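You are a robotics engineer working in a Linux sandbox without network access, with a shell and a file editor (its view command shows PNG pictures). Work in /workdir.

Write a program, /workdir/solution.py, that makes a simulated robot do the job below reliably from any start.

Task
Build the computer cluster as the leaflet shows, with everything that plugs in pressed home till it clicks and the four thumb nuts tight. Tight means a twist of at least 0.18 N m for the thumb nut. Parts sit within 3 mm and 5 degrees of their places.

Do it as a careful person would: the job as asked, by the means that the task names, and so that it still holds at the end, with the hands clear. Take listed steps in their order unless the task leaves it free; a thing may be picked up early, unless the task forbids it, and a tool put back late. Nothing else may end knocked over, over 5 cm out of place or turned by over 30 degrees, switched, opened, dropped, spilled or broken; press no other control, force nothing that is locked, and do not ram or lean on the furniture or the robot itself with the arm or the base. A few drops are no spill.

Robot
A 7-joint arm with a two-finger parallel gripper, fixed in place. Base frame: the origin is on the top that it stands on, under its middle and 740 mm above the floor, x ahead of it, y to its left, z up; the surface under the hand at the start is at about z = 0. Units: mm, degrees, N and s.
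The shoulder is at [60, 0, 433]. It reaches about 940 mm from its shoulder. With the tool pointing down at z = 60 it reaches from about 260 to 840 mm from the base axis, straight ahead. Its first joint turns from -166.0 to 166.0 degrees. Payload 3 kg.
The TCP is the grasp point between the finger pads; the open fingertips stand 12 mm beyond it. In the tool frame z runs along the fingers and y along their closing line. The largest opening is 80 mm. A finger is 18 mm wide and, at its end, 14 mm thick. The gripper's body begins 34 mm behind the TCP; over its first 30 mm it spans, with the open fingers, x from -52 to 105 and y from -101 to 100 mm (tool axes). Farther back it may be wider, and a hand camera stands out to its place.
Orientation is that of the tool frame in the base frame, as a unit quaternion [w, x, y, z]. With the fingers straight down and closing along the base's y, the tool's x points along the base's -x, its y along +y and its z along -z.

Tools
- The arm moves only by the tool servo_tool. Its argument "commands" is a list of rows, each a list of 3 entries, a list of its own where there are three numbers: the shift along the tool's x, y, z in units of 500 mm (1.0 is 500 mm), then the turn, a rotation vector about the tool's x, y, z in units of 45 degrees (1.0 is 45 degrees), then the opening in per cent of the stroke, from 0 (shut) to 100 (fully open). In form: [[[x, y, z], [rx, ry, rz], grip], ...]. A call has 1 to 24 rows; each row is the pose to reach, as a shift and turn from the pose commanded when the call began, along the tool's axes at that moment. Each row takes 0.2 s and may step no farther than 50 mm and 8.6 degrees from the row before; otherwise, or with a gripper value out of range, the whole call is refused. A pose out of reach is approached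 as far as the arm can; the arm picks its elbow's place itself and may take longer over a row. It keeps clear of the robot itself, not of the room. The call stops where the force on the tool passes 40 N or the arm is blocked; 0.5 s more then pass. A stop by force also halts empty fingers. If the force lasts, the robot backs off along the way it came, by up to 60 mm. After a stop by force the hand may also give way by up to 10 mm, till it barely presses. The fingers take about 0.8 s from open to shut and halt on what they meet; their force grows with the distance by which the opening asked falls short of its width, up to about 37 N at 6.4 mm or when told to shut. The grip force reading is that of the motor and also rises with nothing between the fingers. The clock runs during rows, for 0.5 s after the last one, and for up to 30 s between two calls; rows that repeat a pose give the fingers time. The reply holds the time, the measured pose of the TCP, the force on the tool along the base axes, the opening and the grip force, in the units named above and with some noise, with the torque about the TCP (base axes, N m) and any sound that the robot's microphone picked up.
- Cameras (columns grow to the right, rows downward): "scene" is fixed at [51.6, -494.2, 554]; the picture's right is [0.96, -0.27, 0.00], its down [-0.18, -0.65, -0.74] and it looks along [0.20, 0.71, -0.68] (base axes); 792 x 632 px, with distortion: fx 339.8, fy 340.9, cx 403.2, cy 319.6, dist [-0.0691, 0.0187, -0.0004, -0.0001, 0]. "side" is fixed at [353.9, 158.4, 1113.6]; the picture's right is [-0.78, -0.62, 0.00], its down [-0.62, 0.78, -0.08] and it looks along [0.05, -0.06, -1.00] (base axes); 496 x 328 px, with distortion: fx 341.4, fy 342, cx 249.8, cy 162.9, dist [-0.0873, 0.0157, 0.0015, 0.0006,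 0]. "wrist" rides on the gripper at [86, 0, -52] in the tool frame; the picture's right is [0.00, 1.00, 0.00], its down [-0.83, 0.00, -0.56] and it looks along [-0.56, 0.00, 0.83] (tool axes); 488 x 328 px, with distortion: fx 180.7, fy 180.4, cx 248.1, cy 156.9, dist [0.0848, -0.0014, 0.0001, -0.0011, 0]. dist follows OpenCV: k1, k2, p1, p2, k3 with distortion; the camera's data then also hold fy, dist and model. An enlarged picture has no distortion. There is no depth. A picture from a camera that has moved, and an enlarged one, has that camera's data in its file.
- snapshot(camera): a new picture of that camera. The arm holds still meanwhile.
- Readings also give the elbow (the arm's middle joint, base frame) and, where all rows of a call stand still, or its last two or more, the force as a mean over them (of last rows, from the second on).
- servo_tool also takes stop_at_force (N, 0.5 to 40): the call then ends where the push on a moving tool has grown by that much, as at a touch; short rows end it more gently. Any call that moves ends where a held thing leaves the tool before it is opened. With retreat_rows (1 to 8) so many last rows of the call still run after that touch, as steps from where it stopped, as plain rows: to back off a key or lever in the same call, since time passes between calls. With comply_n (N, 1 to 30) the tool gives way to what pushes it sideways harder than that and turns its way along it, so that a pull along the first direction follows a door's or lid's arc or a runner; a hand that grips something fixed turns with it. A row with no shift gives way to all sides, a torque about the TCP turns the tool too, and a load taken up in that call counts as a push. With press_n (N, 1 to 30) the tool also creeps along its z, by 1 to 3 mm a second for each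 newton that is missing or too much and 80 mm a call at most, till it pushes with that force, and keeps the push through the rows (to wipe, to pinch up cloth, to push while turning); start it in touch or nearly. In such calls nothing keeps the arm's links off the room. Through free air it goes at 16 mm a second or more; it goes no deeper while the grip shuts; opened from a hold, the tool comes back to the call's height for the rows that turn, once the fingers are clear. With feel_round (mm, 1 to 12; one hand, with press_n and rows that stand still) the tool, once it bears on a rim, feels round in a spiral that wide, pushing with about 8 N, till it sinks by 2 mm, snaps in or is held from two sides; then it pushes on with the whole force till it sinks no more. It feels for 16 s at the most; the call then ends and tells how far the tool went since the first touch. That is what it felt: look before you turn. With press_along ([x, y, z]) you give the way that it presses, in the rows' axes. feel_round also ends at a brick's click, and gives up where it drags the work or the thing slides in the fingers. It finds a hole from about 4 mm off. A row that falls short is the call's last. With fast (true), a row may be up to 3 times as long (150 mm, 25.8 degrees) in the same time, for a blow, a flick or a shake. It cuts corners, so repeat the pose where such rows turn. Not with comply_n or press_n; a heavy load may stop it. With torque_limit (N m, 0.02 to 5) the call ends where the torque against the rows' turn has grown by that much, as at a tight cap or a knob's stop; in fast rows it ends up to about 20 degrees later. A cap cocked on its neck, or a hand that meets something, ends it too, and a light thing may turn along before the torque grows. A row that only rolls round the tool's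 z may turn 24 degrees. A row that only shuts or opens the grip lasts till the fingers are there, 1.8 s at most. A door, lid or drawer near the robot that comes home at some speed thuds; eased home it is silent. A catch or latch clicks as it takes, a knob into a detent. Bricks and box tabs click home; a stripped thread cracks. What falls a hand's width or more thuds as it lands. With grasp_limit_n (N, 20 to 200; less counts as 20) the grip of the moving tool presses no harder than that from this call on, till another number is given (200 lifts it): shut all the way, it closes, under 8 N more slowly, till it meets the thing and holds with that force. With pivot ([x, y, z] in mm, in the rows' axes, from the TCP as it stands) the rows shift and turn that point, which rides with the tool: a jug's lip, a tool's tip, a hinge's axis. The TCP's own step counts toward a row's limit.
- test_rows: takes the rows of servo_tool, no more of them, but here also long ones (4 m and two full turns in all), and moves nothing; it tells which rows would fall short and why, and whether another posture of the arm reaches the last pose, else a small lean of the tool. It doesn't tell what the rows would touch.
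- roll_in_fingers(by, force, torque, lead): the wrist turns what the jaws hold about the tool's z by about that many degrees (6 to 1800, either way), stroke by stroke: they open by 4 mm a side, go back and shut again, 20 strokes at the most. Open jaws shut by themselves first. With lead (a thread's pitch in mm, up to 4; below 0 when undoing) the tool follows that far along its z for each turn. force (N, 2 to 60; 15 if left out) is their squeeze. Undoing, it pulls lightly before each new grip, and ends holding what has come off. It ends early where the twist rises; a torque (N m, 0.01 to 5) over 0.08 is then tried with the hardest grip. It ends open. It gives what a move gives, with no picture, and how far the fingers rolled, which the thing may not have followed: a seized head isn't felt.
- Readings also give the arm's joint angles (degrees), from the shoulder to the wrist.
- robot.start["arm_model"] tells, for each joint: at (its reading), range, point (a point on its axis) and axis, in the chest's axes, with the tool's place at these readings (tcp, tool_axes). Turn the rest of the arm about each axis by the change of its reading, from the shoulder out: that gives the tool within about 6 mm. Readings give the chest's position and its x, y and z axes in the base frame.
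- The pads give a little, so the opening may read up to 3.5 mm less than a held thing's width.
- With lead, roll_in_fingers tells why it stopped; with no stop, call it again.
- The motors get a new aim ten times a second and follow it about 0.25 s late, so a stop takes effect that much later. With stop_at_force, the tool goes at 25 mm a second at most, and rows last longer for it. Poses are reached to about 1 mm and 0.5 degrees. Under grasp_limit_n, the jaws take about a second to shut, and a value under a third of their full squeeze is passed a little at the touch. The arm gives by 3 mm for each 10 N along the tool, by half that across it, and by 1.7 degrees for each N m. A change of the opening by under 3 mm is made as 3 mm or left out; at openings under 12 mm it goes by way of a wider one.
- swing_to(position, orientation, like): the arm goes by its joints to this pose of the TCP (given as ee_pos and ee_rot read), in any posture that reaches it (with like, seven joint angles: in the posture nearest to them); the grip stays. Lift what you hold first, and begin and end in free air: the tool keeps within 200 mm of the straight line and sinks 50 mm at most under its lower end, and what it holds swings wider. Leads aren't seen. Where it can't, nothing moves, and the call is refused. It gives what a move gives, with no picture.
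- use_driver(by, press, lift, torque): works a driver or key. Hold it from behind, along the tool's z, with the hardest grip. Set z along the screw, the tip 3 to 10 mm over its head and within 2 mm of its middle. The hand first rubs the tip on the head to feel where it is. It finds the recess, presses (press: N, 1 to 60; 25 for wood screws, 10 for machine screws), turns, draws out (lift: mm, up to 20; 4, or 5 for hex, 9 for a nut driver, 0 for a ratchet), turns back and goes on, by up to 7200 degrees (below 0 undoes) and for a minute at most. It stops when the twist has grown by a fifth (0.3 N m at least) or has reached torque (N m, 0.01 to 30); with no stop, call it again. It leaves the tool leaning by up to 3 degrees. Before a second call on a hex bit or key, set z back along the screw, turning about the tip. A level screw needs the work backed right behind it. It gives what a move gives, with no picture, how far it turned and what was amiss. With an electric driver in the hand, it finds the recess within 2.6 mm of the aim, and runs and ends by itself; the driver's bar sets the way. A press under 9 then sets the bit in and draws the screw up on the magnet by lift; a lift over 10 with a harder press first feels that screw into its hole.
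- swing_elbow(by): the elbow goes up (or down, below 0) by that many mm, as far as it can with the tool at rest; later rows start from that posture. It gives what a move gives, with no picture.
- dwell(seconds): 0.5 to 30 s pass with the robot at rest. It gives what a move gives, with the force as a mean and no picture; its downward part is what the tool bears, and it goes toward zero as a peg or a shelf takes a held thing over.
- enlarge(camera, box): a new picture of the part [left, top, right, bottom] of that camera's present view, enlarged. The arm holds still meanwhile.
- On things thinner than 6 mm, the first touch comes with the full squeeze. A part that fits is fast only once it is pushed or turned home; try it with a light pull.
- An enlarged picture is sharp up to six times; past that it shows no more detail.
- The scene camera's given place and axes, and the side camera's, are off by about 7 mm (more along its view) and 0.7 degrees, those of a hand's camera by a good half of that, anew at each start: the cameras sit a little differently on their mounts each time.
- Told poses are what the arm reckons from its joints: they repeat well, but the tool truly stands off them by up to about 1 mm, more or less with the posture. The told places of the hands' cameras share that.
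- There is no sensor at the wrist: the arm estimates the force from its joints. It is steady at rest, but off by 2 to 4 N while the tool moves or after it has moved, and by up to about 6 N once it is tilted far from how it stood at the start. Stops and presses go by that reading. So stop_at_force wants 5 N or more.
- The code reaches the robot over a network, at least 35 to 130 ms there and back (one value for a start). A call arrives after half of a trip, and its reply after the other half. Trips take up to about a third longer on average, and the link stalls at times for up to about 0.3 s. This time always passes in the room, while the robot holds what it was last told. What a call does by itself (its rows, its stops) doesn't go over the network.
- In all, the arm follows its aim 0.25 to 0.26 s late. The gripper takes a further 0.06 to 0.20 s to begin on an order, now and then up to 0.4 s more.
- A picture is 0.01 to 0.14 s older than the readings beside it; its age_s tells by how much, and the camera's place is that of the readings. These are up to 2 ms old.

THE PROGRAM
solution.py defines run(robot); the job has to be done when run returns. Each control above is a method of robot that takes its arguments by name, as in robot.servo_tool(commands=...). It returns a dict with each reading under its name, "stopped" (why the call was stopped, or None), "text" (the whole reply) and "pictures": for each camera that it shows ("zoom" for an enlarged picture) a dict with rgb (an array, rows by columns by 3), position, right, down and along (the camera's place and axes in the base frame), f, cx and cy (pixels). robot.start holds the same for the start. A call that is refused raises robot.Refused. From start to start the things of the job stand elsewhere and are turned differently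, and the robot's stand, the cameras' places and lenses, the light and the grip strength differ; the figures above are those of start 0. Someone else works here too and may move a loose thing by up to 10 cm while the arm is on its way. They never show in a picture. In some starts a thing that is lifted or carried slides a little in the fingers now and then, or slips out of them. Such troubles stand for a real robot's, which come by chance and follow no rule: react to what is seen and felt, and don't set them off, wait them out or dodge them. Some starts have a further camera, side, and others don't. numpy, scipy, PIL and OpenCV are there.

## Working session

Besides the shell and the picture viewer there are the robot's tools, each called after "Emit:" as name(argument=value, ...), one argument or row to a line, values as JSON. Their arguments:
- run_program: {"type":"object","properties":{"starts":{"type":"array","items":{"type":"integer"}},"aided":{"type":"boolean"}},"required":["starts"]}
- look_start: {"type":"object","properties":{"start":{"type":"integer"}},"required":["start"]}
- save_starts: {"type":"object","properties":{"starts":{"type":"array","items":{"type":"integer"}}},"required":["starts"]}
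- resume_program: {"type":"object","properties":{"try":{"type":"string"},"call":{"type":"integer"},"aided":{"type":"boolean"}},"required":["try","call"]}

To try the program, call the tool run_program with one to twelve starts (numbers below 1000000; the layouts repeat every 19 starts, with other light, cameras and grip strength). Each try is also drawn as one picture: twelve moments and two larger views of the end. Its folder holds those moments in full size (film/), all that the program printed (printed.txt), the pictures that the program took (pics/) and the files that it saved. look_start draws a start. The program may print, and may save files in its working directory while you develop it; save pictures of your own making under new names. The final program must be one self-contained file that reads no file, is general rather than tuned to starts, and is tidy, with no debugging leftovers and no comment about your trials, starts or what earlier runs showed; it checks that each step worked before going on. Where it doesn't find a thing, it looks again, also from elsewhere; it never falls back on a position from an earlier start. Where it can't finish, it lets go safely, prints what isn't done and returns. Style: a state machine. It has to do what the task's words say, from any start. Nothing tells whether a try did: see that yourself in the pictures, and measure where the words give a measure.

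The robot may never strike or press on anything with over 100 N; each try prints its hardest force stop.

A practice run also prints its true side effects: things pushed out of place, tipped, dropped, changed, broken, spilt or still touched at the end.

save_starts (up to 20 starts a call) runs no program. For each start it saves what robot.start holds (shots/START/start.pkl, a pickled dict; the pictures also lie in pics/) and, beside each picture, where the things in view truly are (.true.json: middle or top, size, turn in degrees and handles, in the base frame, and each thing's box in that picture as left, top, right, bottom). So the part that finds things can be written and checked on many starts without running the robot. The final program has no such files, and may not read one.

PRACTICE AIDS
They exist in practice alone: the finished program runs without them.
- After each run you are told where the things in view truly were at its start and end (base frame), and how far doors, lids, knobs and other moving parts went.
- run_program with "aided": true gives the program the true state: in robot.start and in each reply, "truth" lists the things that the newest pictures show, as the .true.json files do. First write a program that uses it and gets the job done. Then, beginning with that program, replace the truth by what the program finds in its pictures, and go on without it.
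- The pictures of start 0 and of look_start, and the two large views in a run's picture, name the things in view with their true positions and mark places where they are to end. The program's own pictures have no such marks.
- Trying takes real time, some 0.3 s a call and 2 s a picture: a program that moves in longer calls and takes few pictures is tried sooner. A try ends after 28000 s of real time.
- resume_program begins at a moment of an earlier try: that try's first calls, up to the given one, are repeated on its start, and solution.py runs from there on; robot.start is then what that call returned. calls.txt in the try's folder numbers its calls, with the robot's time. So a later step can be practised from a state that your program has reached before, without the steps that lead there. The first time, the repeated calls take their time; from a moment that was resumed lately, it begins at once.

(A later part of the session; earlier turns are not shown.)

```bash
cd /workdir/dev; cat p9_job.py
```

```text
# ----------------------------------------------------------------------------- the job

STOCK = [{"deck": 1}, {"base": 1}, {"card tray": 1}, {"power tray": 1}, *({colour: 1} for colour in CARD_COLOURS),
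         {"nut": 4}, {"fuse": 1}, {"drive": 4, "power": 1}, {"spacer": 4}]
SPACER_FOOT = BOARD_SEAT + BOARD_TOP
DECK_FOOT = SPACER_FOOT + 60
NUT_FOOT = DECK_FOOT + DECK_TOP
STATIONS = [[(x, -170) for x in (300, 0, -300)], [(x, -330) for x in (-450, -150, 150, 450)], [(x, 0) for x in (480, 280, -280, -480)]]
LOOKOUTS = [(400, 100, 0), (350, -250, 0), (250, 400, 0)]
PITCH, THREAD_START, RUN_DOWN, TIGHT = 1.0, 7.0, 2250, 0.2
LAST_JOINT = np.eye(7)[6]
ROLL_READING = "joints allow a turn about the tool's z of"
PATIENCE = 60
NUDGES = [(0, 0), (0.8, 0.8), (-0.8, -0.8), (0.8, -0.8), (-0.8, 0.8)]


def leaflet_steps(room):
    """The steps in their order, each a list of a kind of part and its site."""
    def socket(kind, place):
        return kind, Site("goal", board, shift(*place, SOCKET_TOP) @ alike(kind), -MODELS[kind].lo[2])

    def on_studs(kind, at):
        return kind, Site("goal", base, at @ alike(kind), STUD_TOP - at[2, 3], roll=15 * (kind == "nut"))

    (base,), (board,) = room.of("base"), room.of("board")
    side = max(HALF_TURNS, key=lambda side: (base.at @ side)[:, 1] @ room.table[:, 1])
    return [[on_studs("board", side @ shift(z=BOARD_SEAT))],
            [socket(colour, place) for colour, place in CARD_SOCKETS.items()],
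            [socket("drive", place) for place in DRIVE_SOCKETS],
            [socket("fuse", FUSE_SOCKET)], [socket("power", POWER_SOCKET)],
            [on_studs("spacer", shift(*stud, SPACER_FOOT)) for stud in STUDS],
            [on_studs("deck", shift(z=DECK_FOOT))],
            [on_studs("nut", shift(*stud, NUT_FOOT)) for stud in STUDS]]


class Builder(Worker):
    """The state machine. Each state is a method that gives the next one."""

    def __init__(self, robot):
        super().__init__(robot)
        self.steps, self.thing, self.goals, self.move, self.stop = [], None, [], None, None
        self.calibrated, self.first_views, self.lost, self.flaws = False, [], [], []
        self.surveys, self.searches, self.attempts, self.troubles, self.balks = 0, 0, 0, 0, Counter()

    def run(self, state):
        while state:
            mark(self, state)
            try:
                state = state()
            except (Fault, self.robot.Refused) as fault:
                log('FAULT', fault)
                self.troubles += 1
                state = self.recover if self.troubles < PATIENCE + 20 else None
        self.report()

    # --- learning where things are

    def rise(self):
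        self.glide(moved(self.tool, 100 * EZ))
        return self.choose

    def balance(self, views):
        self.white = table_colour(views)
        for view in views:
            view.prepare(self.white, self.room.hidden)
        return views

    def find_leaflet(self):
        """The leaflet shows where the table is."""
        self.first_views = self.survey(np.array(LOOKOUTS[self.troubles % len(LOOKOUTS)]), 2, self.room.places(25), 2000)
        if not self.first_views or not self.find({"leaflet": 1}, self.balance(self.first_views)):
            raise Fault("the leaflet was not seen")
        return self.choose

    def survey_table(self):
        """Pictures of the whole table, from other stations each time."""
        stations = STATIONS[self.surveys % len(STATIONS)]
        self.surveys += 1
        return [view for station in stations for view in self.survey(carry(self.room.table, [*station, 0]), 5, self.room.places(25))]

    def take_stock(self):
        """Finds the board, calibrates the camera on it, and then finds all the rest."""
        self.room.things = self.room.of("stand", "leaflet")
        views = self.balance(self.survey_table())
        for view in views:
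            view.discount(self.room.things)
        if not any(map(self.calibrate, sightings("board", [UPRIGHT], self.room.places, views, 1))):
            raise Fault("the board was not seen well")
        self.calibrated = True
        for view in views + self.first_views:
            view.aim(self.mount)
        leaflet, = self.room.of("leaflet")
        for _ in range(2):
            leaflet.at = judged("leaflet", leaflet.at, self.first_views, []).at
            log('leaflet', leaflet.at[:3, 3], heading(leaflet.at[:, 0]), judged("leaflet", leaflet.at, self.first_views, []).score)
        leaflet.doubt, self.first_views = DOUBT / 2, []
        for wanted in STOCK:
            self.find(wanted, views, 2 if "spacer" in wanted else 1)
        return self.choose

    def missing(self):
        """How many things of each kind aren't known."""
        return sum(map(Counter, STOCK), Counter(board=1)) - Counter(thing.kind for thing in self.room.things)

    def search_table(self):
        self.searches += 1
        views = self.survey_table()
        for kind, count in self.missing().items():
            self.find({kind: count}, views, len(rests_of(kind)))
        return self.choose

    def search_near(self):
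        """Looks for a thing round where it was last. One that is fixed and doesn't show elsewhere is still there."""
        def places(step):
            found = self.room.places(step)
            return found[np.linalg.norm((found - middle)[:, :2], axis=1) < 190]

        thing = self.lost[-1]
        middle, aside = thing.middle, 90 * unit(np.cross(EZ, thing.middle - self.chain.shoulder))
        views = [view for station in (middle - aside, middle + aside) for view in self.survey(station, 5, places(25))]
        self.lost.pop()
        keep(f'near {thing.kind}', views, [thing])
        if not self.find({thing.kind: 1}, views, len(rests_of(thing.kind)), places) and not thing.loose:
            self.absent.remove(thing)
            self.room.things.append(thing)
            thing.doubt = 0.0
        return self.choose

    def lose(self, thing):
        """Takes a thing out of the room. If it was really seen there, it will be looked for near by."""
        self.room.things.remove(thing)
        self.absent.append(thing)
        self.lost += [thing] * int(thing.score > FAIR or not thing.loose)
        self.troubles += 1

    def inspect(self):
        if not self.look_closely(self.thing):
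            self.lose(self.thing)
        return self.choose

    # --- deciding

    def open_sites(self):
        """For each step that is not done, what is left of it."""
        filled = [thing.site for thing in self.room.things + self.absent]
        return [left for step in self.steps for left in [[(kind, site) for kind, site in step if site not in filled]] if left]

    def choose(self):
        """Finds what to do next: to look for something, or to move a part of the present step or what is in its way."""
        room = self.room
        if self.steps and not self.open_sites() or self.troubles > PATIENCE:
            return self.finish
        if not self.calibrated:
            return self.take_stock if room.of("leaflet") else self.find_leaflet
        if self.lost:
            return self.search_near
        self.thing = next((thing for thing in room.things if thing.loose and thing.score < 0.55), None)
        if self.thing:
            return self.inspect
        if self.missing() and self.surveys < 2:
            return self.search_table
        if room.of("base") and room.of("board"):
            self.steps = self.steps or leaflet_steps(room)
            parts = [thing for thing in room.of(*dict(self.open_sites()[0])) if thing.loose]
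            parts.sort(key=lambda part: (len(part.failed) // 2, not part.site, len(room.over(part)), -part.moves, part.doubt, -part.score))
            state = next(filter(None, map(self.prepare, parts)), None)
            if state:
                return state
        if self.missing() and self.searches < len(STATIONS):
            return self.search_table
        self.thing = next((thing for thing in room.things if thing.doubt and thing.kind not in ("stand", "leaflet")), None)
        return self.inspect if self.thing else self.drag

    def drag(self):
        """Drags a part that can't be taken where it lies some way aside."""
        wanted = dict(self.open_sites()[0]) if self.steps else {}
        for self.thing in [thing for thing in self.room.of(*wanted) if thing.loose and not thing.site and thing.moves < 6]:
            path, q = plan_drag(self.room, self.thing, self.q) or (None, None)
            if q is not None:
                log('DRAG', self.thing.kind, path[2][:3, 2:].T, (path[-1] - path[2])[:3, 3])
                self.thing.moves += 1
                self.set_jaws(0)
                self.travel(path[0], q)
                if not self.glide(moved(path[2], 3 * EZ), 10, stop_at_force=8)["stopped"]:
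                    down = (-self.tool[2, :3]).tolist()
                    self.wait(8, press_n=8, press_along=down)
                    self.glide(moved(self.tool, (path[-1] - path[2])[:3, 3]), 5, press_n=8, press_along=down)
                    self.thing.at = moved(self.thing.at, (self.tool - path[2])[:3, 3] * [1, 1, 0])
                self.glide(moved(self.tool, HOVER * EZ), 15)
                self.distrust([self.thing, *self.room.near(self.thing, 20)])
                return self.choose
        return self.uncover

    def uncover(self):
        """While something is missing, moves the things that lie highest, as it may be under them."""
        covers = [thing for thing in self.room.things if thing.loose and not thing.moves and not thing.site and self.missing()]
        covers.sort(key=lambda thing: -np.sort(thing.corners[:, 2])[3])
        state = next(filter(None, (self.prepare(thing, aside=True) for thing in covers[:4])), None)
        self.searches = len(STATIONS) - 1
        return state or self.finish

    def prepare(self, thing, waiting=(), aside=False):
        """The state that gets a thing on its way, or first deals with what hinders that. None if there is none."""
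        room, waiting = self.room, (*waiting, thing)
        if thing.doubt:
            self.thing = thing
            return self.inspect
        for other in room.over(thing):
            state = other not in waiting and self.prepare(other, waiting)
            if state:
                return state
        goals = [] if aside else [site for kind, site in self.open_sites()[0] if kind == thing.kind][:1]
        while len(waiting) < 7:
            move = next_move(room, thing, goals, self.q, waiting)
            if not move:
                break
            host = move.stops[1].site.host
            if host and room.uppermost(host).doubt:
                return self.prepare(room.uppermost(host))
            blockers = [other for stop in move.stops for other in stop.blockers]
            if not blockers:
                self.thing, self.goals, self.move = thing, goals, move
                return self.pick
            state = self.prepare(blockers[0], waiting)
            if state:
                return state
            waiting += (blockers[0],)
        return None

    # --- moving a thing

    def hover(self, at, grip, height):
        tool = at @ grip
        return moved(tool, way_up(tool) * height)

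    def pick(self):
        thing, (_, grip, self.width, (start, self.stop)) = self.thing, self.move
        log('PICK', thing.kind, describe(self.move))
        thing.at, self.attempts = start.at, 0
        thing.failed.append(grip)
        self.set_jaws(self.width + 2 * PLAY)
        self.travel(self.hover(thing.at, grip, HOVER), start.q)
        at, support = self.glance(thing, (2, 2, 0.3, 0.3, 0.3, 2))
        if support < 0.33 or np.linalg.norm(carry(at, thing.model.middle) - thing.middle) > 3.5:
            raise Fault(f"the {thing.kind} is not where it was")
        self.settle(self.hover(at, grip, 22), stop_at_force=10)
        if self.glide(at @ grip, rest=1, stop_at_force=10)["stopped"] and apart(self.tool, at @ grip)[0] > 1.5:
            raise Fault("the fingers met something")
        off = twist(inverse(at @ grip) @ self.tool)
        log('at grip', off)
        self.set_jaws(0)
        self.distrust(self.room.near(thing, 4))
        thing.site, self.load = None, (thing, grip @ untwist(off * [1, 0, 1, 0, 1, 0]))
        if abs(self.opening - self.width + 1) > 3:
            raise Fault(f"the fingers did not close on the {thing.kind}")
        self.note_load(self.load_picture(), 0.05)
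        return self.lift

    def lift(self):
        self.glide(moved(self.tool, way_up(self.tool) * HOVER), 10)
        view = self.load_picture()
        slid = self.track_load(view)
        self.note_load(view)
        return self.replan if slid else self.bring

    def distrust(self, things):
        for thing in things:
            thing.doubt = DOUBT if thing.loose else thing.doubt

    def replan(self):
        """Finds where the thing in the hand can go as it is held now; after some attempts it is only put down."""
        thing, grip = self.load
        self.attempts += 1
        sure = not any(self.room.uppermost(site.host).doubt for site in self.goals)
        goals = self.goals if sure and self.attempts < 5 and self.troubles <= PATIENCE else []
        move = next_move(self.room, thing, goals, self.q, self.room.things, Grips([grip], [self.width], [0.0], [0]))
        if not move or self.attempts > 7:
            self.stop = Stop(Site("table", None, []), moved(thing.at, -thing.corners[:, 2].min() * EZ), self.q, [])
            return self.put_down
        self.stop, = move.stops
        log('REPLAN', thing.kind, describe(move))
        return self.bring

    def bring(self):
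        site = self.stop.site
        self.travel(self.hover(self.stop.at, self.load[1], site.depth + HOVER), self.stop.q)
        if site.host:
            return self.align
        return self.replan if self.track_load() and self.attempts < 7 else self.put_down

    def put_down(self):
        thing, grip = self.load
        if not self.glide(self.hover(self.stop.at, grip, 8), 20, stop_at_force=8)["stopped"]:
            self.glide(self.hover(self.stop.at, grip, -0.5), 2, stop_at_force=6)
        thing.moves += 1
        return self.release

    def align(self):
        """Closes in on the site, with the load and the host in the same camera's view."""
        room, thing, site = self.room, self.load[0], self.stop.site
        plate, doubt = room.uppermost(site.host), (1.5, 1.5, 0.4, 0.1, 0.1, 0.5)
        local = min(site.local, key=lambda local: np.abs(site.host.at @ local - self.stop.at).sum())
        span = np.maximum(thing.model.hi - thing.model.middle, 30) + 10
        for height in (25, 4):
            self.settle(site.host.at @ local @ shift(z=site.depth + height) @ self.load[1], stop_at_force=10)
            if self.track_load():
                return self.replan
            around = carry(site.host.at @ local, lattice([-span[0], span[0]], [-span[1], span[1]], [0, site.depth]))
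            view, spot = self.picture_of(around), around.mean(0)
            if height > 20:
                at, support = self.match(plate, view, spot, doubt, aside=4)
                if support < 0.48 and self.balks[site] < 2:
                    self.balks[site] += 1
                    plate.doubt = DOUBT
                    raise Fault(f"the {plate.kind} is not where it was")
                room.shift(plate, at if support > 0.4 else plate.at)
            if height < 20 or plate is not site.host:
                at, support = self.match(site.host, view, spot, doubt, 1.5)
                room.shift(site.host, at if support > 0.4 else site.host.at)
        self.stop = self.stop._replace(at=site.host.at @ local)
        return self.insert

    def standoff(self):
        """How high the load is above its site."""
        log('   standoff', twist(inverse(self.stop.at) @ self.tool @ inverse(self.load[1]))[:3], self.reply['force'])
        return (inverse(self.stop.at) @ self.tool @ inverse(self.load[1]))[2, 3]

    def clicked(self):
        return any(sound in self.reply.get("heard", "") for sound in ("snap", "click"))

    def insert(self):
        """Lowers the load into its site, feels for the opening if it meets the rim, and presses a plug home."""
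        (thing, grip), site = self.load, self.stop.site
        plug, plate = site.use == "goal" and thing.kind in PLUGS, thing.kind in FURNITURE
        rim = site.depth - 1.2 if plug else THREAD_START if thing.kind == "nut" else 1.5
        seat = self.stop.at @ shift(*NUDGES[self.attempts % len(NUDGES) * plate])
        down = (-seat[:3, 2] @ self.tool[:3, :3]).tolist()
        self.settle(seat @ shift(z=site.depth + 2) @ grip, stop_at_force=10)
        self.glide(seat @ grip, 2, stop_at_force=6)
        self.check_load()
        if plate and rim < self.standoff() < site.depth - 7:
            self.wait(24, press_n=8, press_along=down)
        if not plate and self.standoff() > rim:
            self.wait(4, press_n=28 if plug else 10, feel_round=3, press_along=down)
            log('felt', self.reply.get('the tool went since the first touch'))
        for force in (26, 30) * plug:
            if not self.clicked() and -2 < self.standoff() < site.depth:
                self.wait(12, press_n=force, press_along=down)
        self.check_load()
        home = self.clicked() if plug else self.standoff() < rim + 0.5
        if site.use == "holder":
            self.track_load()
        if not home or thing.doubt:
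            self.glide(moved(self.tool, (site.depth + 30) * EZ), 5)
            self.room.uppermost(site.host).doubt = DOUBT * (self.attempts > 1)
            raise Fault(f"the {thing.kind} did not go in")
        thing.site = site
        return self.tighten if thing.kind == "nut" else self.release

    def roll_room(self, way):
        """How far the last joint alone can roll the hand, one way or the other."""
        rolls, told = np.arange(5, 330, 5), np.max(way * np.array(self.reply.get(ROLL_READING, (90, -90))))
        q = self.q + way * np.outer(rolls, LAST_JOINT)
        things = [thing for thing in self.room.things if thing.root is not self.load[0].root]
        gaps = self.room.hand_gaps(self.chain.tool(q), self.width + 2 * PLAY, things, 12)
        free = np.min([gaps.pop(None) + 15, self.chain.margin(q), told - rolls, *gaps.values()], axis=0) >= 3
        return way * rolls[free.cumprod() > 0].max(initial=5)

    def tighten(self):
        """Runs the nut down by strokes of the last joint, and turns on till three strokes in a row meet the twist at once."""
        def twirl(roll, turned):
            if not self.swing(axis @ turn(EZ, roll) @ shift(z=min(turned / 360 * PITCH, height)), q + roll * LAST_JOINT, 0):
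                ends[int(roll > 0)] *= 0.8

        q, height, ends, turned, stalls = self.q, self.standoff(), [self.roll_room(-1), self.roll_room(1)], 0.0, 0
        axis = pointing(np.r_[(self.tool @ inverse(self.load[1]))[:2, 3], self.tool[2, 3]], heading(-self.tool[:, 0]))
        log('ends', ends, self.reply.get(ROLL_READING))
        for _ in range(90):
            roll = self.q[6] - q[6]
            if turned < RUN_DOWN - 5:
                stroke = min(ends[1] - roll, RUN_DOWN - turned)
                twirl(roll + stroke, turned + stroke)
                gained = self.q[6] - q[6] - roll
            else:
                gained = self.roll(min(ends[1] - roll, 60), torque_limit=TIGHT)
                stalls = stalls + 1 if self.reply["stopped"] and gained < 20 else 0
            turned += gained
            log('stroke', round(gained), round(turned), stalls, self.reply['torque'][2], self.reply['force'], self.tool[:3, 3] - axis[:3, 3])
            if stalls > 2 or turned > 1.5 * RUN_DOWN:
                break
            self.set_jaws(self.width + 2 * PLAY)
            twirl(max(ends[0], min(-60, ends[1] - RUN_DOWN + turned)), turned)
            self.set_jaws(0)
            self.check_load()
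        self.flaws += ["a thumb nut did not come tight"] * (stalls < 3)
        return self.release

    def release(self):
        (thing, grip), site = self.load, self.stop.site
        thing.at, self.load = self.stop.at if thing.site else self.tool @ inverse(grip), None
        self.set_jaws(self.width + 2 * site.play)
        log('opened', twist(inverse(self.stop.at @ grip) @ self.tool)[:3], self.reply['force'])
        self.glide(moved(self.tool, way_up(self.tool) * (site.depth + HOVER)), 15)
        thing.doubt = DOUBT if thing.loose or thing.kind in FURNITURE else 0.0
        if site.use == "holder":
            thing.at = thing.at @ shift(z=-DROP)
            at, support = self.glance(thing, (1.5, 1.5, 0.5, 1, 1, 2))
            thing.at, thing.doubt = (at, 0.0) if support > 0.5 else (thing.at, DOUBT)
        if site.host and self.attempts < 4:
            thing.failed, self.searches = thing.failed[:-1], 0
        return self.choose

    def recover(self):
        """Backs away, and distrusts what was known of the thing in work."""
        if self.load and abs(self.opening - self.width + 1) > 3:
            thing, grip = self.load
            thing.at, thing.site, self.load = self.tool @ inverse(grip), None, None
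            self.lose(thing)
            self.distrust(other for other in self.room.things if other.distance(thing.middle * [1, 1, 0]) < 60)
            self.set_jaws(max(self.opening, self.width) + 2 * PLAY)
        self.rise_to_air()
        if self.load:
            self.track_load(doubt=3)
            return self.replan
        self.distrust([self.thing] if self.thing else [])
        return self.choose

    def finish(self):
        self.rise_to_air()

    def report(self):
        left = Counter(kind for step in self.open_sites() for kind, _ in step)
        flaws = self.flaws + [f"{count} x {kind} not built in" for kind, count in left.items()]
        flaws += ["the board or the base was not found"] * (not self.steps)
        print("Not done: " + "; ".join(flaws) if flaws else "The cluster is built.")


def run(robot):
    builder = Builder(robot)
    builder.run(builder.rise)
```

```bash
cd /workdir/dev; cat p5_room.py p6_plan.py
```

```text
# ----------------------------------------------------------------------------- room to move

FAR, AIR = 30.0, 22.0  # gaps that don't matter, and those that swings keep
COLUMN = 100.0  # the robot keeps its hand this far from its first axis
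TABLE, WALL = (1250.0, 750.0), 230.0  # the leaflet stands in the table's middle, this far from the wall
DOWN = pose(axes=np.diag([-1.0, 1.0, -1.0]))


def pointing(place, yaw, tilt=0.0):
    """A pose of the tool, fingers down, whose camera looks towards yaw; tilt raises its gaze."""
    return moved(turn(EZ, yaw) @ DOWN @ turn(EY, -tilt), place)


class Room:
    """The things round the robot, and the room that they leave it."""

    def __init__(self, chain):
        self.chain, self.things, self.refused = chain, [Thing("stand", UPRIGHT)], np.zeros((0, 7))

    def of(self, *kinds):
        return [thing for thing in self.things if thing.kind in kinds]

    def but(self, *skipped):
        return [thing for thing in self.things if thing not in skipped]

    def near(self, thing, gap):
        """The other things that come within some gap of a thing."""
        return [other for other in self.but(thing) if other.distance(carry(thing.at, thing.model.shell[::5])).min() < gap]

    def uppermost(self, host):
        """The last plate that was built onto a host, or the host itself."""
        plates = [plate for kind in ("deck", "board") for plate in self.of(kind) if plate.site and plate.root is host.root]
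        return (plates + [host])[0]

    def shift(self, thing, at):
        """Gives a thing a new pose; what it carries or is built into goes along."""
        change = at @ inverse(thing.at)
        for other in self.things:
            if other is thing or other.root is thing.root and not (thing.site and thing.loose):
                other.at = change @ other.at

    @property
    def table(self):
        """The table's frame: from the middle of the leaflet's lower edge, y towards the wall."""
        at = self.of("leaflet")[0].at
        return flat(*at[:2, 3], 0, heading(at[:, 0]))

    def on_table(self, points):
        return carry(inverse(self.table), points) if self.of("leaflet") else 0 * points

    def wall_gap(self, points):
        return WALL - self.on_table(points)[..., 1]

    def places(self, step, margin=0):
        """Places all over the part of the table that the arm can reach."""
        places = lattice(np.arange(-50, 1000, step), np.arange(-900, 900, step), [0.0])
        x, y, _ = self.on_table(places).T
        reach = np.linalg.norm((places - self.chain.shoulder)[:, :2], axis=1)
        inside = np.minimum(TABLE[0] / 2 - np.abs(x), TABLE[1] / 2 - np.abs(y - WALL + TABLE[1] / 2))
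        return places[(inside > margin) & (reach < 900) & (reach > 90)]

    def hand_gaps(self, tools, opening, things, far=FAR):
        """How near the hand comes in each pose to each thing that is not far; None stands for the wall and the robot."""
        hand, backs = hand_at(round(opening, 1)), inverse(tools)
        corners = carry(tools, hand.corners)
        balls = hand.distance(carry(backs, np.vstack([self.chain.trunk] + [thing.middle for thing in things]))).T
        trunk = balls[:Chain.TRUNK] - self.chain.radii[:Chain.TRUNK, None]
        column = np.linalg.norm((corners - self.chain.shoulder)[..., :2], axis=-1) - COLUMN
        gaps = {None: np.minimum(np.minimum(self.wall_gap(corners), column).min(1), trunk.min(0)).clip(None, FAR)}
        lo, hi = corners.min(1) - far, corners.max(1) + far
        for thing, distances in zip(things, balls[Chain.TRUNK:]):
            rows = distances < thing.model.radius + far
            if rows.any():
                points = carry(thing.at, thing.model.shell)
                rows &= ((points.max(0) > lo) & (points.min(0) < hi)).all(1)
            if rows.any():
                points = points[((points > lo[rows].min(0)) & (points < hi[rows].max(0))).all(1)]
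                gaps[thing] = np.full(len(tools), FAR)
                gaps[thing][rows] = np.minimum(hand.distance(carry(backs[rows], points)).min(1, initial=FAR),
                                               thing.distance(corners[rows]).min(1))
        return gaps

    def load_gaps(self, model, poses, things, far=FAR):
        """The same for a thing in the hand."""
        points = carry(poses, model.shell[::1 + len(model.shell) // 400])
        lo, hi = points.min(1) - far, points.max(1) + far
        gaps = {None: self.wall_gap(points).min(1).clip(None, FAR)}
        for thing in things:
            rows = ((thing.corners.max(0) > lo) & (thing.corners.min(0) < hi)).all(1)
            if rows.any():
                gaps[thing] = np.full(len(poses), FAR)
                gaps[thing][rows] = thing.distance(points[rows]).min(1).clip(None, FAR)
                if model.radius > 100:
                    studs = carry(inverse(poses[rows]) @ thing.at, thing.model.shell[::3])
                    gaps[thing][rows] = np.minimum(gaps[thing][rows], model.distance(studs).min(1))
        return gaps

    def arm_gap(self, q):
        """How near the arm's links come to anything, in each posture."""
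        balls, radii = self.chain.balls(q)[:, Chain.TRUNK:], self.chain.radii[Chain.TRUNK:]
        gap = np.minimum(balls[..., 2], self.wall_gap(balls))
        for thing in self.of("stand", "leaflet", "base"):
            gap = np.minimum(gap, thing.distance(balls))
        trunk = np.linalg.norm(balls[:, 3:, None] - self.chain.trunk, axis=-1) - self.chain.radii[:Chain.TRUNK]
        gap[:, 3:] = np.minimum(gap[:, 3:], trunk.min(-1))
        return (gap - radii).min(1)

    def allowed(self, q):
        """Which postures are unlike those that the robot has refused."""
        return (np.abs(q[:, None] - self.refused).max(-1) > 6).all(-1)

    def air(self, tools, opening, load):
        """The room all round the hand and its load (a thing and the tool's pose in its frame), in each pose."""
        things = self.but(load and load[0])
        gaps = self.hand_gaps(tools, opening, things)
        gaps = [gaps.pop(None) + 17, *gaps.values(), lowest(tools, hand_at(round(opening, 1)).corners)]
        if load:
            model, poses = load[0].model, tools @ inverse(load[1])
            gaps += [*self.load_gaps(model, poses, things).values(), lowest(poses, model.corners)]
        return np.min(gaps, axis=0)

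    def headroom(self, tool, opening, load):
        """How far the tool has to rise to be in free air."""
        rises = np.arange(0, 150, 15)
        air = self.air(np.array([moved(tool, rise * EZ) for rise in rises]), opening, load)
        return rises[np.argmax(air > min(air.max() - 4, AIR))]

    def air_at(self, q, opening, load):
        return np.minimum(self.air(self.chain.tool(q), opening, load), self.arm_gap(q) + 12)

    def swing_is_free(self, a, b, least, air, opening, load):
        """Whether the arm keeps some air, straight by its joints from one posture to another; least is due at the ends."""
        corners = hand_at(STROKE).corners
        corners = np.vstack([corners, carry(inverse(load[1]), load[0].model.corners)]) if load else corners
        length = np.linalg.norm(np.diff(carry(self.chain.tool(np.linspace(a, b, 9)), corners), axis=0), axis=2).max(1).sum()
        way = np.linspace(0, length, 3 + int(length / air))
        due = np.minimum(np.minimum(least[0] + 0.1 * way, least[1] + 0.1 * way[::-1]), air)
        return (self.air_at(np.linspace(a, b, len(way)), opening, load) >= due).all()

    def refuges(self, q):
        """Postures like this one, ever farther out in the free air."""
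        tool = self.chain.tool(q)
        out = unit((tool[:3, 3] - self.chain.shoulder) * [1, 1, 0])
        goals = [moved(tool, 35 * EZ), moved(tool, 80 * EZ), moved(tool, 70 * out)]
        goals += [self.midway(tool, z) for z in (tool[2, 3] + 10, 200, 340)]
        return [*self.bent(q, goals), *self.chain.eased([q - [0, 22, 0, 0, 0, 0, 0], np.r_[heading(out), HOME[1:6], q[6]]])]

    def midway(self, tool, height):
        """The tool's pose, moved to some height and to a handy distance from the robot."""
        out = (tool[:3, 3] - self.chain.shoulder) * [1, 1, 0]
        return moved(tool, unit(out) * np.clip(np.linalg.norm(out), 380, 560) - out + (height - tool[2, 3]) * EZ)

    def bent(self, q, goals):
        return self.chain.eased(self.chain.solve(np.array(goals), np.tile(q, (len(goals), 1)), 15)[0])

    def route(self, a, b, opening, load):
        """The postures by way of which the arm gets from a to b, or None. In a tight place less air has to do."""
        low, random = self.chain.tool(np.array([a, b]))[:, 2, 3].min(), np.random.default_rng(len(self.refused))
        between = [stop for q in np.linspace(a, b, 5)[1:-1]
                   for stop in self.bent(q, [self.midway(self.chain.tool(q), low + rise) for rise in (10, 60, 130)])]
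        stops = np.array(self.refuges(a) + between + self.refuges(b))
        for air, scatter in ((AIR, 8), (14, 16), (12, 25), (8, 0)):
            good = stops[self.allowed(stops) & (self.air_at(stops, opening, load) > air)]
            way = self.way_through(np.array([a, *good, b]), air, opening, load)
            if way:
                return [q for leg in zip(way, way[1:]) for q in self.chain.legs(*leg)]
            stops = np.vstack([stops, self.chain.eased(np.repeat([a, b], 2 * scatter, 0) + random.normal(0, scatter, (4 * scatter, 7)))])
        return None

    def way_through(self, stops, air, opening, load):
        """The best free way from the first of some postures to the last, or None. A load is kept low."""
        @lru_cache(maxsize=None)
        def free(i, k):
            return self.swing_is_free(stops[i], stops[k], least[[i, k]], air, opening, load)

        least = self.air_at(stops, opening, load) - 4
        heights = lowest(self.chain.tool(stops) @ inverse(load[1]), load[0].model.corners).clip(0) if load else 0 * stops[:, 0]
        lengths = np.linalg.norm((stops[:, None] - stops) * [1, 1, 1, 1, 0.5, 0.5, 0.2], axis=-1)
        lengths = 20 + lengths * (1 + ((heights[:, None] + heights) / 140) ** 2)
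        for _ in range(300):
            onward, way = dijkstra(lengths, indices=len(stops) - 1, return_predecessors=True)[1], [0]
            while onward[way[-1]] >= 0:
                way.append(onward[way[-1]])
            blocked = next((edge for edge in zip(way, way[1:]) if not free(*edge)), None)
            if not blocked:
                return list(stops[way]) if len(way) > 1 else None
            lengths[blocked] = lengths[blocked[::-1]] = 0
        return None

    def follow(self, paths, near):
        """For each path of the tool the best posture at its start from which the arm follows it, and its cost."""
        paths = np.array(paths)
        starts, good = self.chain.postures(paths[:, 0], near)
        shape, q, good = good.shape, starts.reshape(-1, 7), good.ravel()
        cost = self.chain.strain(q)[0] + np.abs(q - near).max(1) / 200
        good &= self.allowed(q)
        for k in range(paths.shape[1]):
            q, there = self.chain.solve(np.repeat(paths[:, k], shape[1], 0), q, 4)
            good &= there & (self.chain.margin(q) > 3) & (self.arm_gap(q) > 5)
        cost = np.where(good, cost + self.chain.strain(q)[0], np.inf).reshape(shape)
        return starts[np.arange(len(paths)), cost.argmin(1)], cost.min(1)

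    def over(self, thing):
        """The loose things that lie on a thing."""
        back, found = inverse(thing.at), []
        for other in self.but(thing):
            if other.loose and thing.distance(other.middle) < other.model.radius + 20:
                points = carry(other.at, other.model.shell)
                points = points[thing.distance(points) > 1]
                above = [thing.model.hides(carry(back, points + aside), carry(back, thing.middle - 1e5 * EZ))
                         for aside in 1.5 * lattice([-1, 1], [-1, 1], [0])]
                found += [other] * int(np.all(above, axis=0).sum() > 2)
        return found

    def screens(self, thing, eye, spot):
        """The things that may hide some of a thing, round a spot, from an eye."""
        return [other for other in self.but(thing) if other.distance(np.linspace(eye, spot, 5)).min() < 60]

    def hidden(self, points, eye, things=()):
        """Which points the leaflet, the stand, the robot's trunk or some more things hide from an eye."""
        sight = unit(eye - points)[:, None]
        way = self.chain.trunk - points[:, None]
        behind = (np.linalg.norm(np.cross(way, sight), axis=-1) < self.chain.radii[:Chain.TRUNK]) & ((way * sight).sum(-1) > 0)
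        behind = behind.any(1)
        for thing in [*self.of("stand", "leaflet"), *things]:
            back = inverse(thing.at)
            behind |= thing.model.hides(carry(back, points), carry(back, eye))
        return behind


# ----------------------------------------------------------------------------- grips and moves

HALF_TURNS = [UPRIGHT, turn(EZ, 180)]
SPINS = [turn(EZ, yaw) for yaw in range(0, 360, 30)]
LEANS = [UPRIGHT] + [turn(spin[:3, 0], lean) for lean in (20, 40) for spin in SPINS[::2]]
ALIKE = {"fuse": HALF_TURNS, "deck": HALF_TURNS, "nut": SPINS, "spacer": SPINS}

# the blocks by which things can be held, each with the axis along which the jaws close
HOLDS = {
    "card": [(MODELS["red"].solids[0], 1), (MODELS["red"].solids[0], 2), (MODELS["red"].solids[1], 1),
             (Solid((-0.75, 12.2), (-22, 22), (20, 35.8)), 0)],
    **{kind: [(body, 0), (body, 1), (Solid((tab.lo[0], tab.hi[0]), (-8, 8), (tab.lo[2], body.hi[2])), 2)]
       for kind in ("drive", "power", "fuse") for body, tab in [MODELS[kind].solids[:2]]},
    "spacer": [(Solid((-3, 3), (-7.5, 7.5), (0, 60)), 1)], "nut": [(Solid((-3, 3), (-12.7, 12.7), (5, 16)), 1)],
    "board": [(solid, 0) for solid in MODELS["board"].solids if solid.colour in ("blue", "yellow")],
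    "deck": [(MODELS["deck"].solids[0], axis) for axis in (0, 1)],
}
HOLDERS = {**{colour: {"card tray": CARD_HOLDERS} for colour in CARD_COLOURS},
           "drive": {"card tray": DRIVE_HOLDERS, "power tray": [POWER_HOLDER]}, "power": {"power tray": [POWER_HOLDER]},
           "fuse": {"card tray": CARD_HOLDERS, "power tray": [FUSE_HOLDER]}}
PLAY, CLOSEST, HOVER, DROP, DRAG = 3.5, 1.0, 50.0, 2.5, 70.0
IN_THE_WAY = 5.0
CAMERA = np.array([86.0, 0.0, -52.0])


def alike(kind):
    return np.array(ALIKE.get(kind, [UPRIGHT]))


def guises(thing):
    """The poses that a thing may as well be said to have. Round things get a level y axis."""
    at = thing.at
    if thing.kind in ("spacer", "nut"):
        at = at @ turn(EZ, heading(at[2, :2]))
    ends = [at, at @ shift(z=60) @ turn(EX, 180)] if thing.kind == "spacer" else [at]
    return np.vstack([end @ alike(thing.kind) for end in ends if end[2, 2] > -0.5 or len(ends) == 1])


class Grips:
    """Ways to hold a thing: the tool's poses in its frame, the widths held, costs, and a number for each direction."""

    def __init__(self, tools, widths, costs, families):
< truncated lines 273-291 >
...), (9, 0, FINGERTIP)]), []
        for k in (0, 2):  # from where the fingertips nearly reach the block's far side
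            way, step = np.sign(tip[:, k].sum()), np.clip(half[k] / 4, 1.2, 3.5)
            deepest = half[k] - 1.6 - (way * tip[:, k]).max() if abs(tip[:, k].mean()) > 5 and half[k] > 3 else 0
            ticks.append((way or 1) * deepest + step * np.arange(-24, 25))
        places = lattice(ticks[0], [0], ticks[1])
        places = places[(np.abs(places) < half + 12).all(1)]
        points = places[:, None] + carry(turn(EY, tilt), pad)
        touch = (0.5 + (half - np.abs(points))[..., ::2] / 2.4).clip(0, 1).prod(-1)
        area = touch.mean(1) * 18 * 17.5
        centres = np.einsum("np,npa->na", touch, points) / (touch.sum(1, keepdims=True) + 1e-6)
        lever = np.linalg.norm(carry(frame, centres) - MODELS[kind].middle, axis=1)
        astray = np.linalg.norm(centres - points.mean(1), axis=1)
        cost, good = 60 / (area + 1) + (lever / 30) ** 2 + (astray / 14) ** 2, area > 14
        for side in HALF_TURNS[:1 if kind in ALIKE else 2]:
            tools = np.tile(np.float32(hand @ side), (good.sum(), 1, 1))
            tools[:, :3, 3] = carry(frame, places[good])
            found.append((tools, np.full(len(tools), 2 * half[1]), cost[good], np.full(len(tools), len(found))))
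    return Grips(*map(np.concatenate, zip(*found))) if found else None


def way_up(tools):
    """The direction in which the fingers leave a thing: as nearly upward as runs along their pads."""
    return unit(EZ - tools[..., :3, 1] * tools[..., 2, 1:2])


def tightness(gap, blocked=np.inf):
    return np.where(gap < CLOSEST, blocked, np.exp(-np.maximum(gap - CLOSEST, 0) / 2.5))


class Site:
    """Somewhere for a thing to be: poses in a host's frame or on the table.

    depth tells how deep it goes in there, roll how far the hand has to turn it either way, and play how far
    each finger stands off it when the jaws are open.
    """

    def __init__(self, use, host, poses, depth=0.0, cost=0.0, roll=0.0):
        self.use, self.host, self.local, self.depth, self.cost, self.roll = use, host, np.array(poses), depth, cost, roll
        self.steepest, self.easy_tilt = (4, 17) if roll else (32, 17) if use == "goal" else (68, 65)
        self.play = PLAY / 2 if host and not roll else PLAY

    @property
    def poses(self):
        return self.host.at @ self.local if self.host else self.local


class End:
    """One end of a move: what each grip costs in each pose of the thing there, as far as that has been checked."""

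    def __init__(self, room, thing, sites, grips, near, fixed):
        self.room, self.thing, self.grips, self.near, self.fixed = room, thing, grips, near, fixed
        self.sites = [site for site in sites for _ in site.local]
        self.poses = np.vstack([site.poses for site in sites])
        self.plain = np.array([self.plain_cost(site, at) for site, at in zip(self.sites, self.poses)], np.float32)
        self.tight, self.effort = np.full_like(self.plain, -1), np.full_like(self.plain, 0.45)
        self.cost = self.plain
        self.blockers, self.postures = {}, {}
        self.others = [other for other in room.but(thing) if other.distance(self.poses[:, :3, 3]).min() < 200]

    def plain_cost(self, site, at):
        """What the hand's tilt, its nearness to the table and, where it rolls, its being off the axis cost."""
        rows = np.float32(at[2]) @ self.grips.tools
        tilt, cost = np.degrees(np.arccos(np.clip(-rows[:, 2], -1, 1))), np.full(len(rows), np.inf)
        for width in np.unique(self.grips.widths):
            fit = (tilt < site.steepest) & (self.grips.widths == width)
            floor = (rows[fit, :3] @ hand_at(round(width + 2 * site.play, 1)).corners.T).min(1, initial=1e3) + rows[fit, 3]
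            cost[fit] = site.cost + tightness(floor) + (tilt[fit] / site.easy_tilt) ** 2
        pressed = site.use == "goal" and self.thing.kind in PLUGS
        return cost + (site.roll / 5 + pressed / 70) * (self.grips.tools[:, :2, 3] ** 2).sum(1)

    def least_costs(self, guess):
        """Each grip's cost in its best pose; guess stands for the clearance of directions that weren't looked at."""
        self.cost = self.plain + np.where(self.tight < 0, np.float32(guess), self.tight) + self.effort
        return self.cost.min(0)

    def paths(self, places, rows):
        """The tool's poses from above down to the grip, and through its rolls there."""
        tools = self.poses[places] @ self.grips.tools[rows]
        rise = np.array([self.sites[k].depth for k in places])[:, None] + HOVER
        paths = np.repeat(tools[:, None], 5, 1)
        paths[..., :3, 3] += (rise * [1, 0.55, 0.28, 0.1, 0])[..., None] * way_up(tools)[:, None]
        roll = self.sites[0].roll
        rolls = [tools[:, None] @ turn(EZ, roll * part) for part in (0.5, 1, 0.5, 0, -0.5, -1, -0.5, 0) if roll]
        return np.hstack([paths, *rolls])

    def gaps(self, place, row):
        """How near the hand and the thing come to each other thing on the way."""
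        path, site, model = self.paths([place], [row])[0], self.sites[place], self.thing.model
        opening, others = round(self.grips.widths[row] + 2 * site.play, 1), self.others
        gaps = {other: gap.min() for other, gap in self.room.hand_gaps(path, opening, others, 12).items()}
        if site.use != "here":
            others = [other for other in others if other.loose or site.use == "table"]
            for other, gap in self.room.load_gaps(model, path @ inverse(self.grips.tools[row]), others, 12).items():
                gaps[other] = min(gaps.get(other, FAR), gap.min())
        gaps = {other: gap - (other.doubt if other else 0) for other, gap in gaps.items()}
        own = hand_at(opening).distance(carry(inverse(path[2:5]) @ self.poses[place], model.shell)).min()
        in_hand = len(self.grips.tools) == 1
        return {**gaps, self.thing: FAR if own > site.play - 0.5 else max(own, CLOSEST) if in_hand else own}

    def check_clearance(self, rows):
        """Checks some grips; the others of their direction can have at most as much more room as they lie apart."""
        new = [key for key in zip(self.cost[:, rows].argmin(0), rows) if key not in self.blockers]
        for place, row in new:
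            kin = np.flatnonzero(self.grips.families == self.grips.families[row])
            off = np.linalg.norm(self.grips.tools[kin, :3, 3] - self.grips.tools[row, :3, 3], axis=1)
            gaps = self.gaps(place, row)
            movable = [other for other in gaps if other not in (None, self.thing, *self.fixed) and other.loose]
            least = sum(tightness(gap + off, IN_THE_WAY if other in movable else np.inf) for other, gap in gaps.items())
            self.tight[place, kin] = np.maximum(self.tight[place, kin], least + 0.25)
            self.tight[place, row] = least[kin == row][0]
            self.blockers[place, row] = [other for other in movable if gaps[other] < CLOSEST]
        return len(new)

    def check_reach(self, rows):
        keys = zip(self.cost[:, rows].argmin(0), self.grips.families[rows])
        new = {key: row for key, row in zip(keys, rows) if key not in self.postures}
        if new:
            paths = self.paths([place for place, _ in new], list(new.values()))
            for (place, family), path, q, cost in zip(new, paths, *self.room.follow(paths[:, ::2], self.near)):
                mouth = carry(self.poses[place], (self.sites[place].depth - 6) * EZ + lattice([-4, 4], [-8, 8], [8]))
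                screens = [other for other in self.others if other.kind not in FURNITURE]
                eye = carry(path[2], CAMERA)
                blind = self.room.hidden(mouth, eye, screens).mean() + max(0, 1 - 2 * unit(eye - mouth.mean(0))[2])
                self.postures[place, family] = q
                self.effort[place, self.grips.families == family] = 0.4 * cost + 1.5 * blind * bool(self.sites[place].host)
        return len(new)

    def stop(self, row):
        """The best way to use this grip, or None if that has yet to be checked."""
        place = self.cost[:, row].argmin()
        q, blockers = self.postures.get((place, self.grips.families[row])), self.blockers.get((place, row))
        return None if q is None or blockers is None else Stop(self.sites[place], self.poses[place], q, blockers)


Stop = namedtuple("Stop", "site at q blockers")
Move = namedtuple("Move", "cost grip width stops")


def plan(room, thing, ends, near, limit, fixed, grips=None):
    """The cheapest grip that works at each end of a move; an end is a list of sites. None if none costs under limit.

    Loose things may be in its way, but not the fixed ones. Grips like those that have failed cost more.
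    """
    grips = all(ends) and (grips or grips_of(thing.kind, ends))
    if not grips:
        return None
    for sites in ends:
        grips = grips.only(np.isfinite(End(room, thing, sites, grips, near, fixed).plain.min(0)))
    for failed in thing.failed:
        grips.costs += 0.7 * np.exp(-np.linalg.norm((grips.tools - failed)[:, :3] * [3, 3, 3, 0.1], axis=(1, 2)))
    ends = [End(room, thing, sites, grips, near, fixed) for sites in ends]
    for tries in range(1000):
        hopeful = grips.costs + sum(end.least_costs(0.3) for end in ends)
        total = grips.costs + sum(end.least_costs(0.3 + tries / 60) for end in ends)
        rows = np.flatnonzero(hopeful < limit)
        rows = rows[np.argsort(total[rows])]
        if not len(rows):
            break
        best, stops = rows[0], [end.stop(rows[0]) for end in ends]
        if all(stops):
            return Move(total[best], np.float64(grips.tools[best]), grips.widths[best], stops)
        leaders = rows[np.sort(np.unique(grips.families[rows], return_index=True)[1])]
        if not any(end.check_clearance(leaders[:1]) for end in ends):
            any(end.check_reach(leaders[:12]) for end in ends)
    return None


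def holders(room, thing):
    """The holders that a plug-in part can stand in. It is let go a little above their rims."""
    return [Site("holder", tray, [shift(*place, HOLDER_TOP + DROP) @ side for side in HALF_TURNS], -thing.model.lo[2] - DROP, 2.5)
            for kind, places in HOLDERS.get(thing.kind, {}).items() for tray in room.of(kind) for place in places]


def handiness(room, things, places):
    """How good places on the table are for taking something from among these things, and the space there."""
    out = (places - room.chain.shoulder) * [1, 1, 0]
    marks = places + 10 * EZ - np.multiply.outer([0, 70], unit(out))
    space = np.min([thing.distance(marks + height * EZ).min(0) for thing in things for height in (0, 70)], axis=0)
    space = np.minimum(space, room.wall_gap(places) - 100)
    reach = np.linalg.norm(out, axis=1)
    return 10 + np.minimum(space, 120) / 20 - np.abs(reach - 510) / 120 - (reach - 740).clip(0) / 12, space


def handy_poses(room, thing, rest, place):
    """Poses of a thing at a place; a plug-in part that lies is turned so that the hand can come at it aslant."""
    poses = np.array([resting(thing.model, spin @ rest, place[None])[0] for spin in SPINS])
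    if thing.kind not in PLUGS or abs(rest[2, 2]) > 0.5:
        return poses[::3]
    paths = np.array([[pointing(place + height * EZ, heading(at[:, 2]), -50) for height in (70, 15)] for at in poses])
    gaps = np.min([*room.hand_gaps(paths[:, 1], 50, room.but(thing)).values()], axis=0)
    cost = room.follow(paths, HOME)[1] + tightness(gaps - 10, IN_THE_WAY)
    return poses[np.argsort(cost)[:max(1, min(3, (cost < cost.min() + 1).sum()))]]


def free_spots(room, thing, cost, grips):
    """Sites on the bare table where a thing is easy to take again; in the hand it may also be set down as it hangs."""
    places = room.places(25, 40 + thing.model.radius)
    (worth, space), way = handiness(room, room.but(thing), places), np.linalg.norm(places - thing.middle, axis=1)
    worth = (worth - way / 500) * (space > thing.model.radius + 10) * (way > 60 * thing.moves)
    rests = [(rest, 2.5 * (k > 0)) for k, rest in enumerate(rests_of(thing.kind)) if k == 0 or abs(rest[2, 2]) < 0.5]
    rests += [(DOWN @ pose(axes=grips.tools[0, :3, :3].T), 12)] if grips else []
    return [Site("table", None, handy_poses(room, thing, rest, places[k]), cost=cost + extra)
            for k in peaks(places[:, None], worth, 150, 2) for rest, extra in rests]


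def next_move(room, thing, goals, near, fixed=(), grips=None):
    """The move that gets a thing on its way to one of the goals: there, into a holder or to a better spot.

    Without goals it only gets out of the way. With grips it is in the hand already.
    """
    start = [] if grips else [[Site("here", None, guises(thing))]]
    detour = {"fuse": 9, "drive": 7}.get(thing.kind, 6 if thing.kind in PLUGS else 3.5) + 3 * thing.moves
    best = None
    for sites in (goals, holders(room, thing) if (goals or grips) and not thing.site else []) * (not thing.doubt):
        best = plan(room, thing, start + [sites], near, best.cost if best else 24, fixed, grips) or best
    if (not best or best.cost > detour + 1) and (thing.moves < 3 or grips or not goals):
        spots = free_spots(room, thing, detour if goals else 0, grips)
        best = plan(room, thing, start + [spots], near, best.cost if best else 34, fixed, grips) or best
    return best


def plan_drag(room, thing, near):
    """A way for the shut fingertips to bear on a thing and drag it to a handier place: their path and posture, or None."""
    others, foot, ends = room.but(thing), thing.middle * [1, 1, 0], []
    for way in carry(np.array(SPINS), [EX])[:, 0]:
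        places = np.outer(np.linspace(0, DRAG, 13), way)
        gaps = room.load_gaps(thing.model, np.array([moved(thing.at, by) for by in places]), others).values()
        ends.append(places[np.all([gap > min(gap[0] - 1, 2) for gap in gaps], axis=0).cumprod().sum() - 1])
    worth = handiness(room, room.of("stand", "leaflet", "base"), foot + [0 * EZ, *ends])[0]
    top, tools = foot + thing.corners[:, 2].max() * EZ, []
    for tool in (turn(spin[:3, 0], lean) @ roll @ DOWN for lean in (0, 12, 22, 32) for spin in SPINS[:1 + 11 * lean] for roll in SPINS):
        tips = carry(tool, hand_at(0.0).corners)
        tools.append(moved(tool, top - tips[tips[:, 2] < tips[:, 2].min() + 1].mean(0)))
    for k in np.argsort(-worth[1:])[:min(4, (worth > worth[0] + 0.2).sum())]:
        for some in np.array_split(tools, len(tools) // 36):
            paths = np.array([[moved(tool, by) for by in (HOVER * EZ, 20 * EZ, 0 * EZ, ends[k] / 2, ends[k])] for tool in some])
            gaps = np.min([*room.hand_gaps(paths.reshape(-1, 4, 4), 0.0, others, 12).values()], axis=0).reshape(len(some), -1)
            q, effort = room.follow(paths[:, ::2], near)
            cost = tightness(gaps.min(1) - DOUBT / 2) + 0.4 * effort
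            if cost.min() < np.inf:
                return paths[cost.argmin()], q[cost.argmin()]
    return None
```

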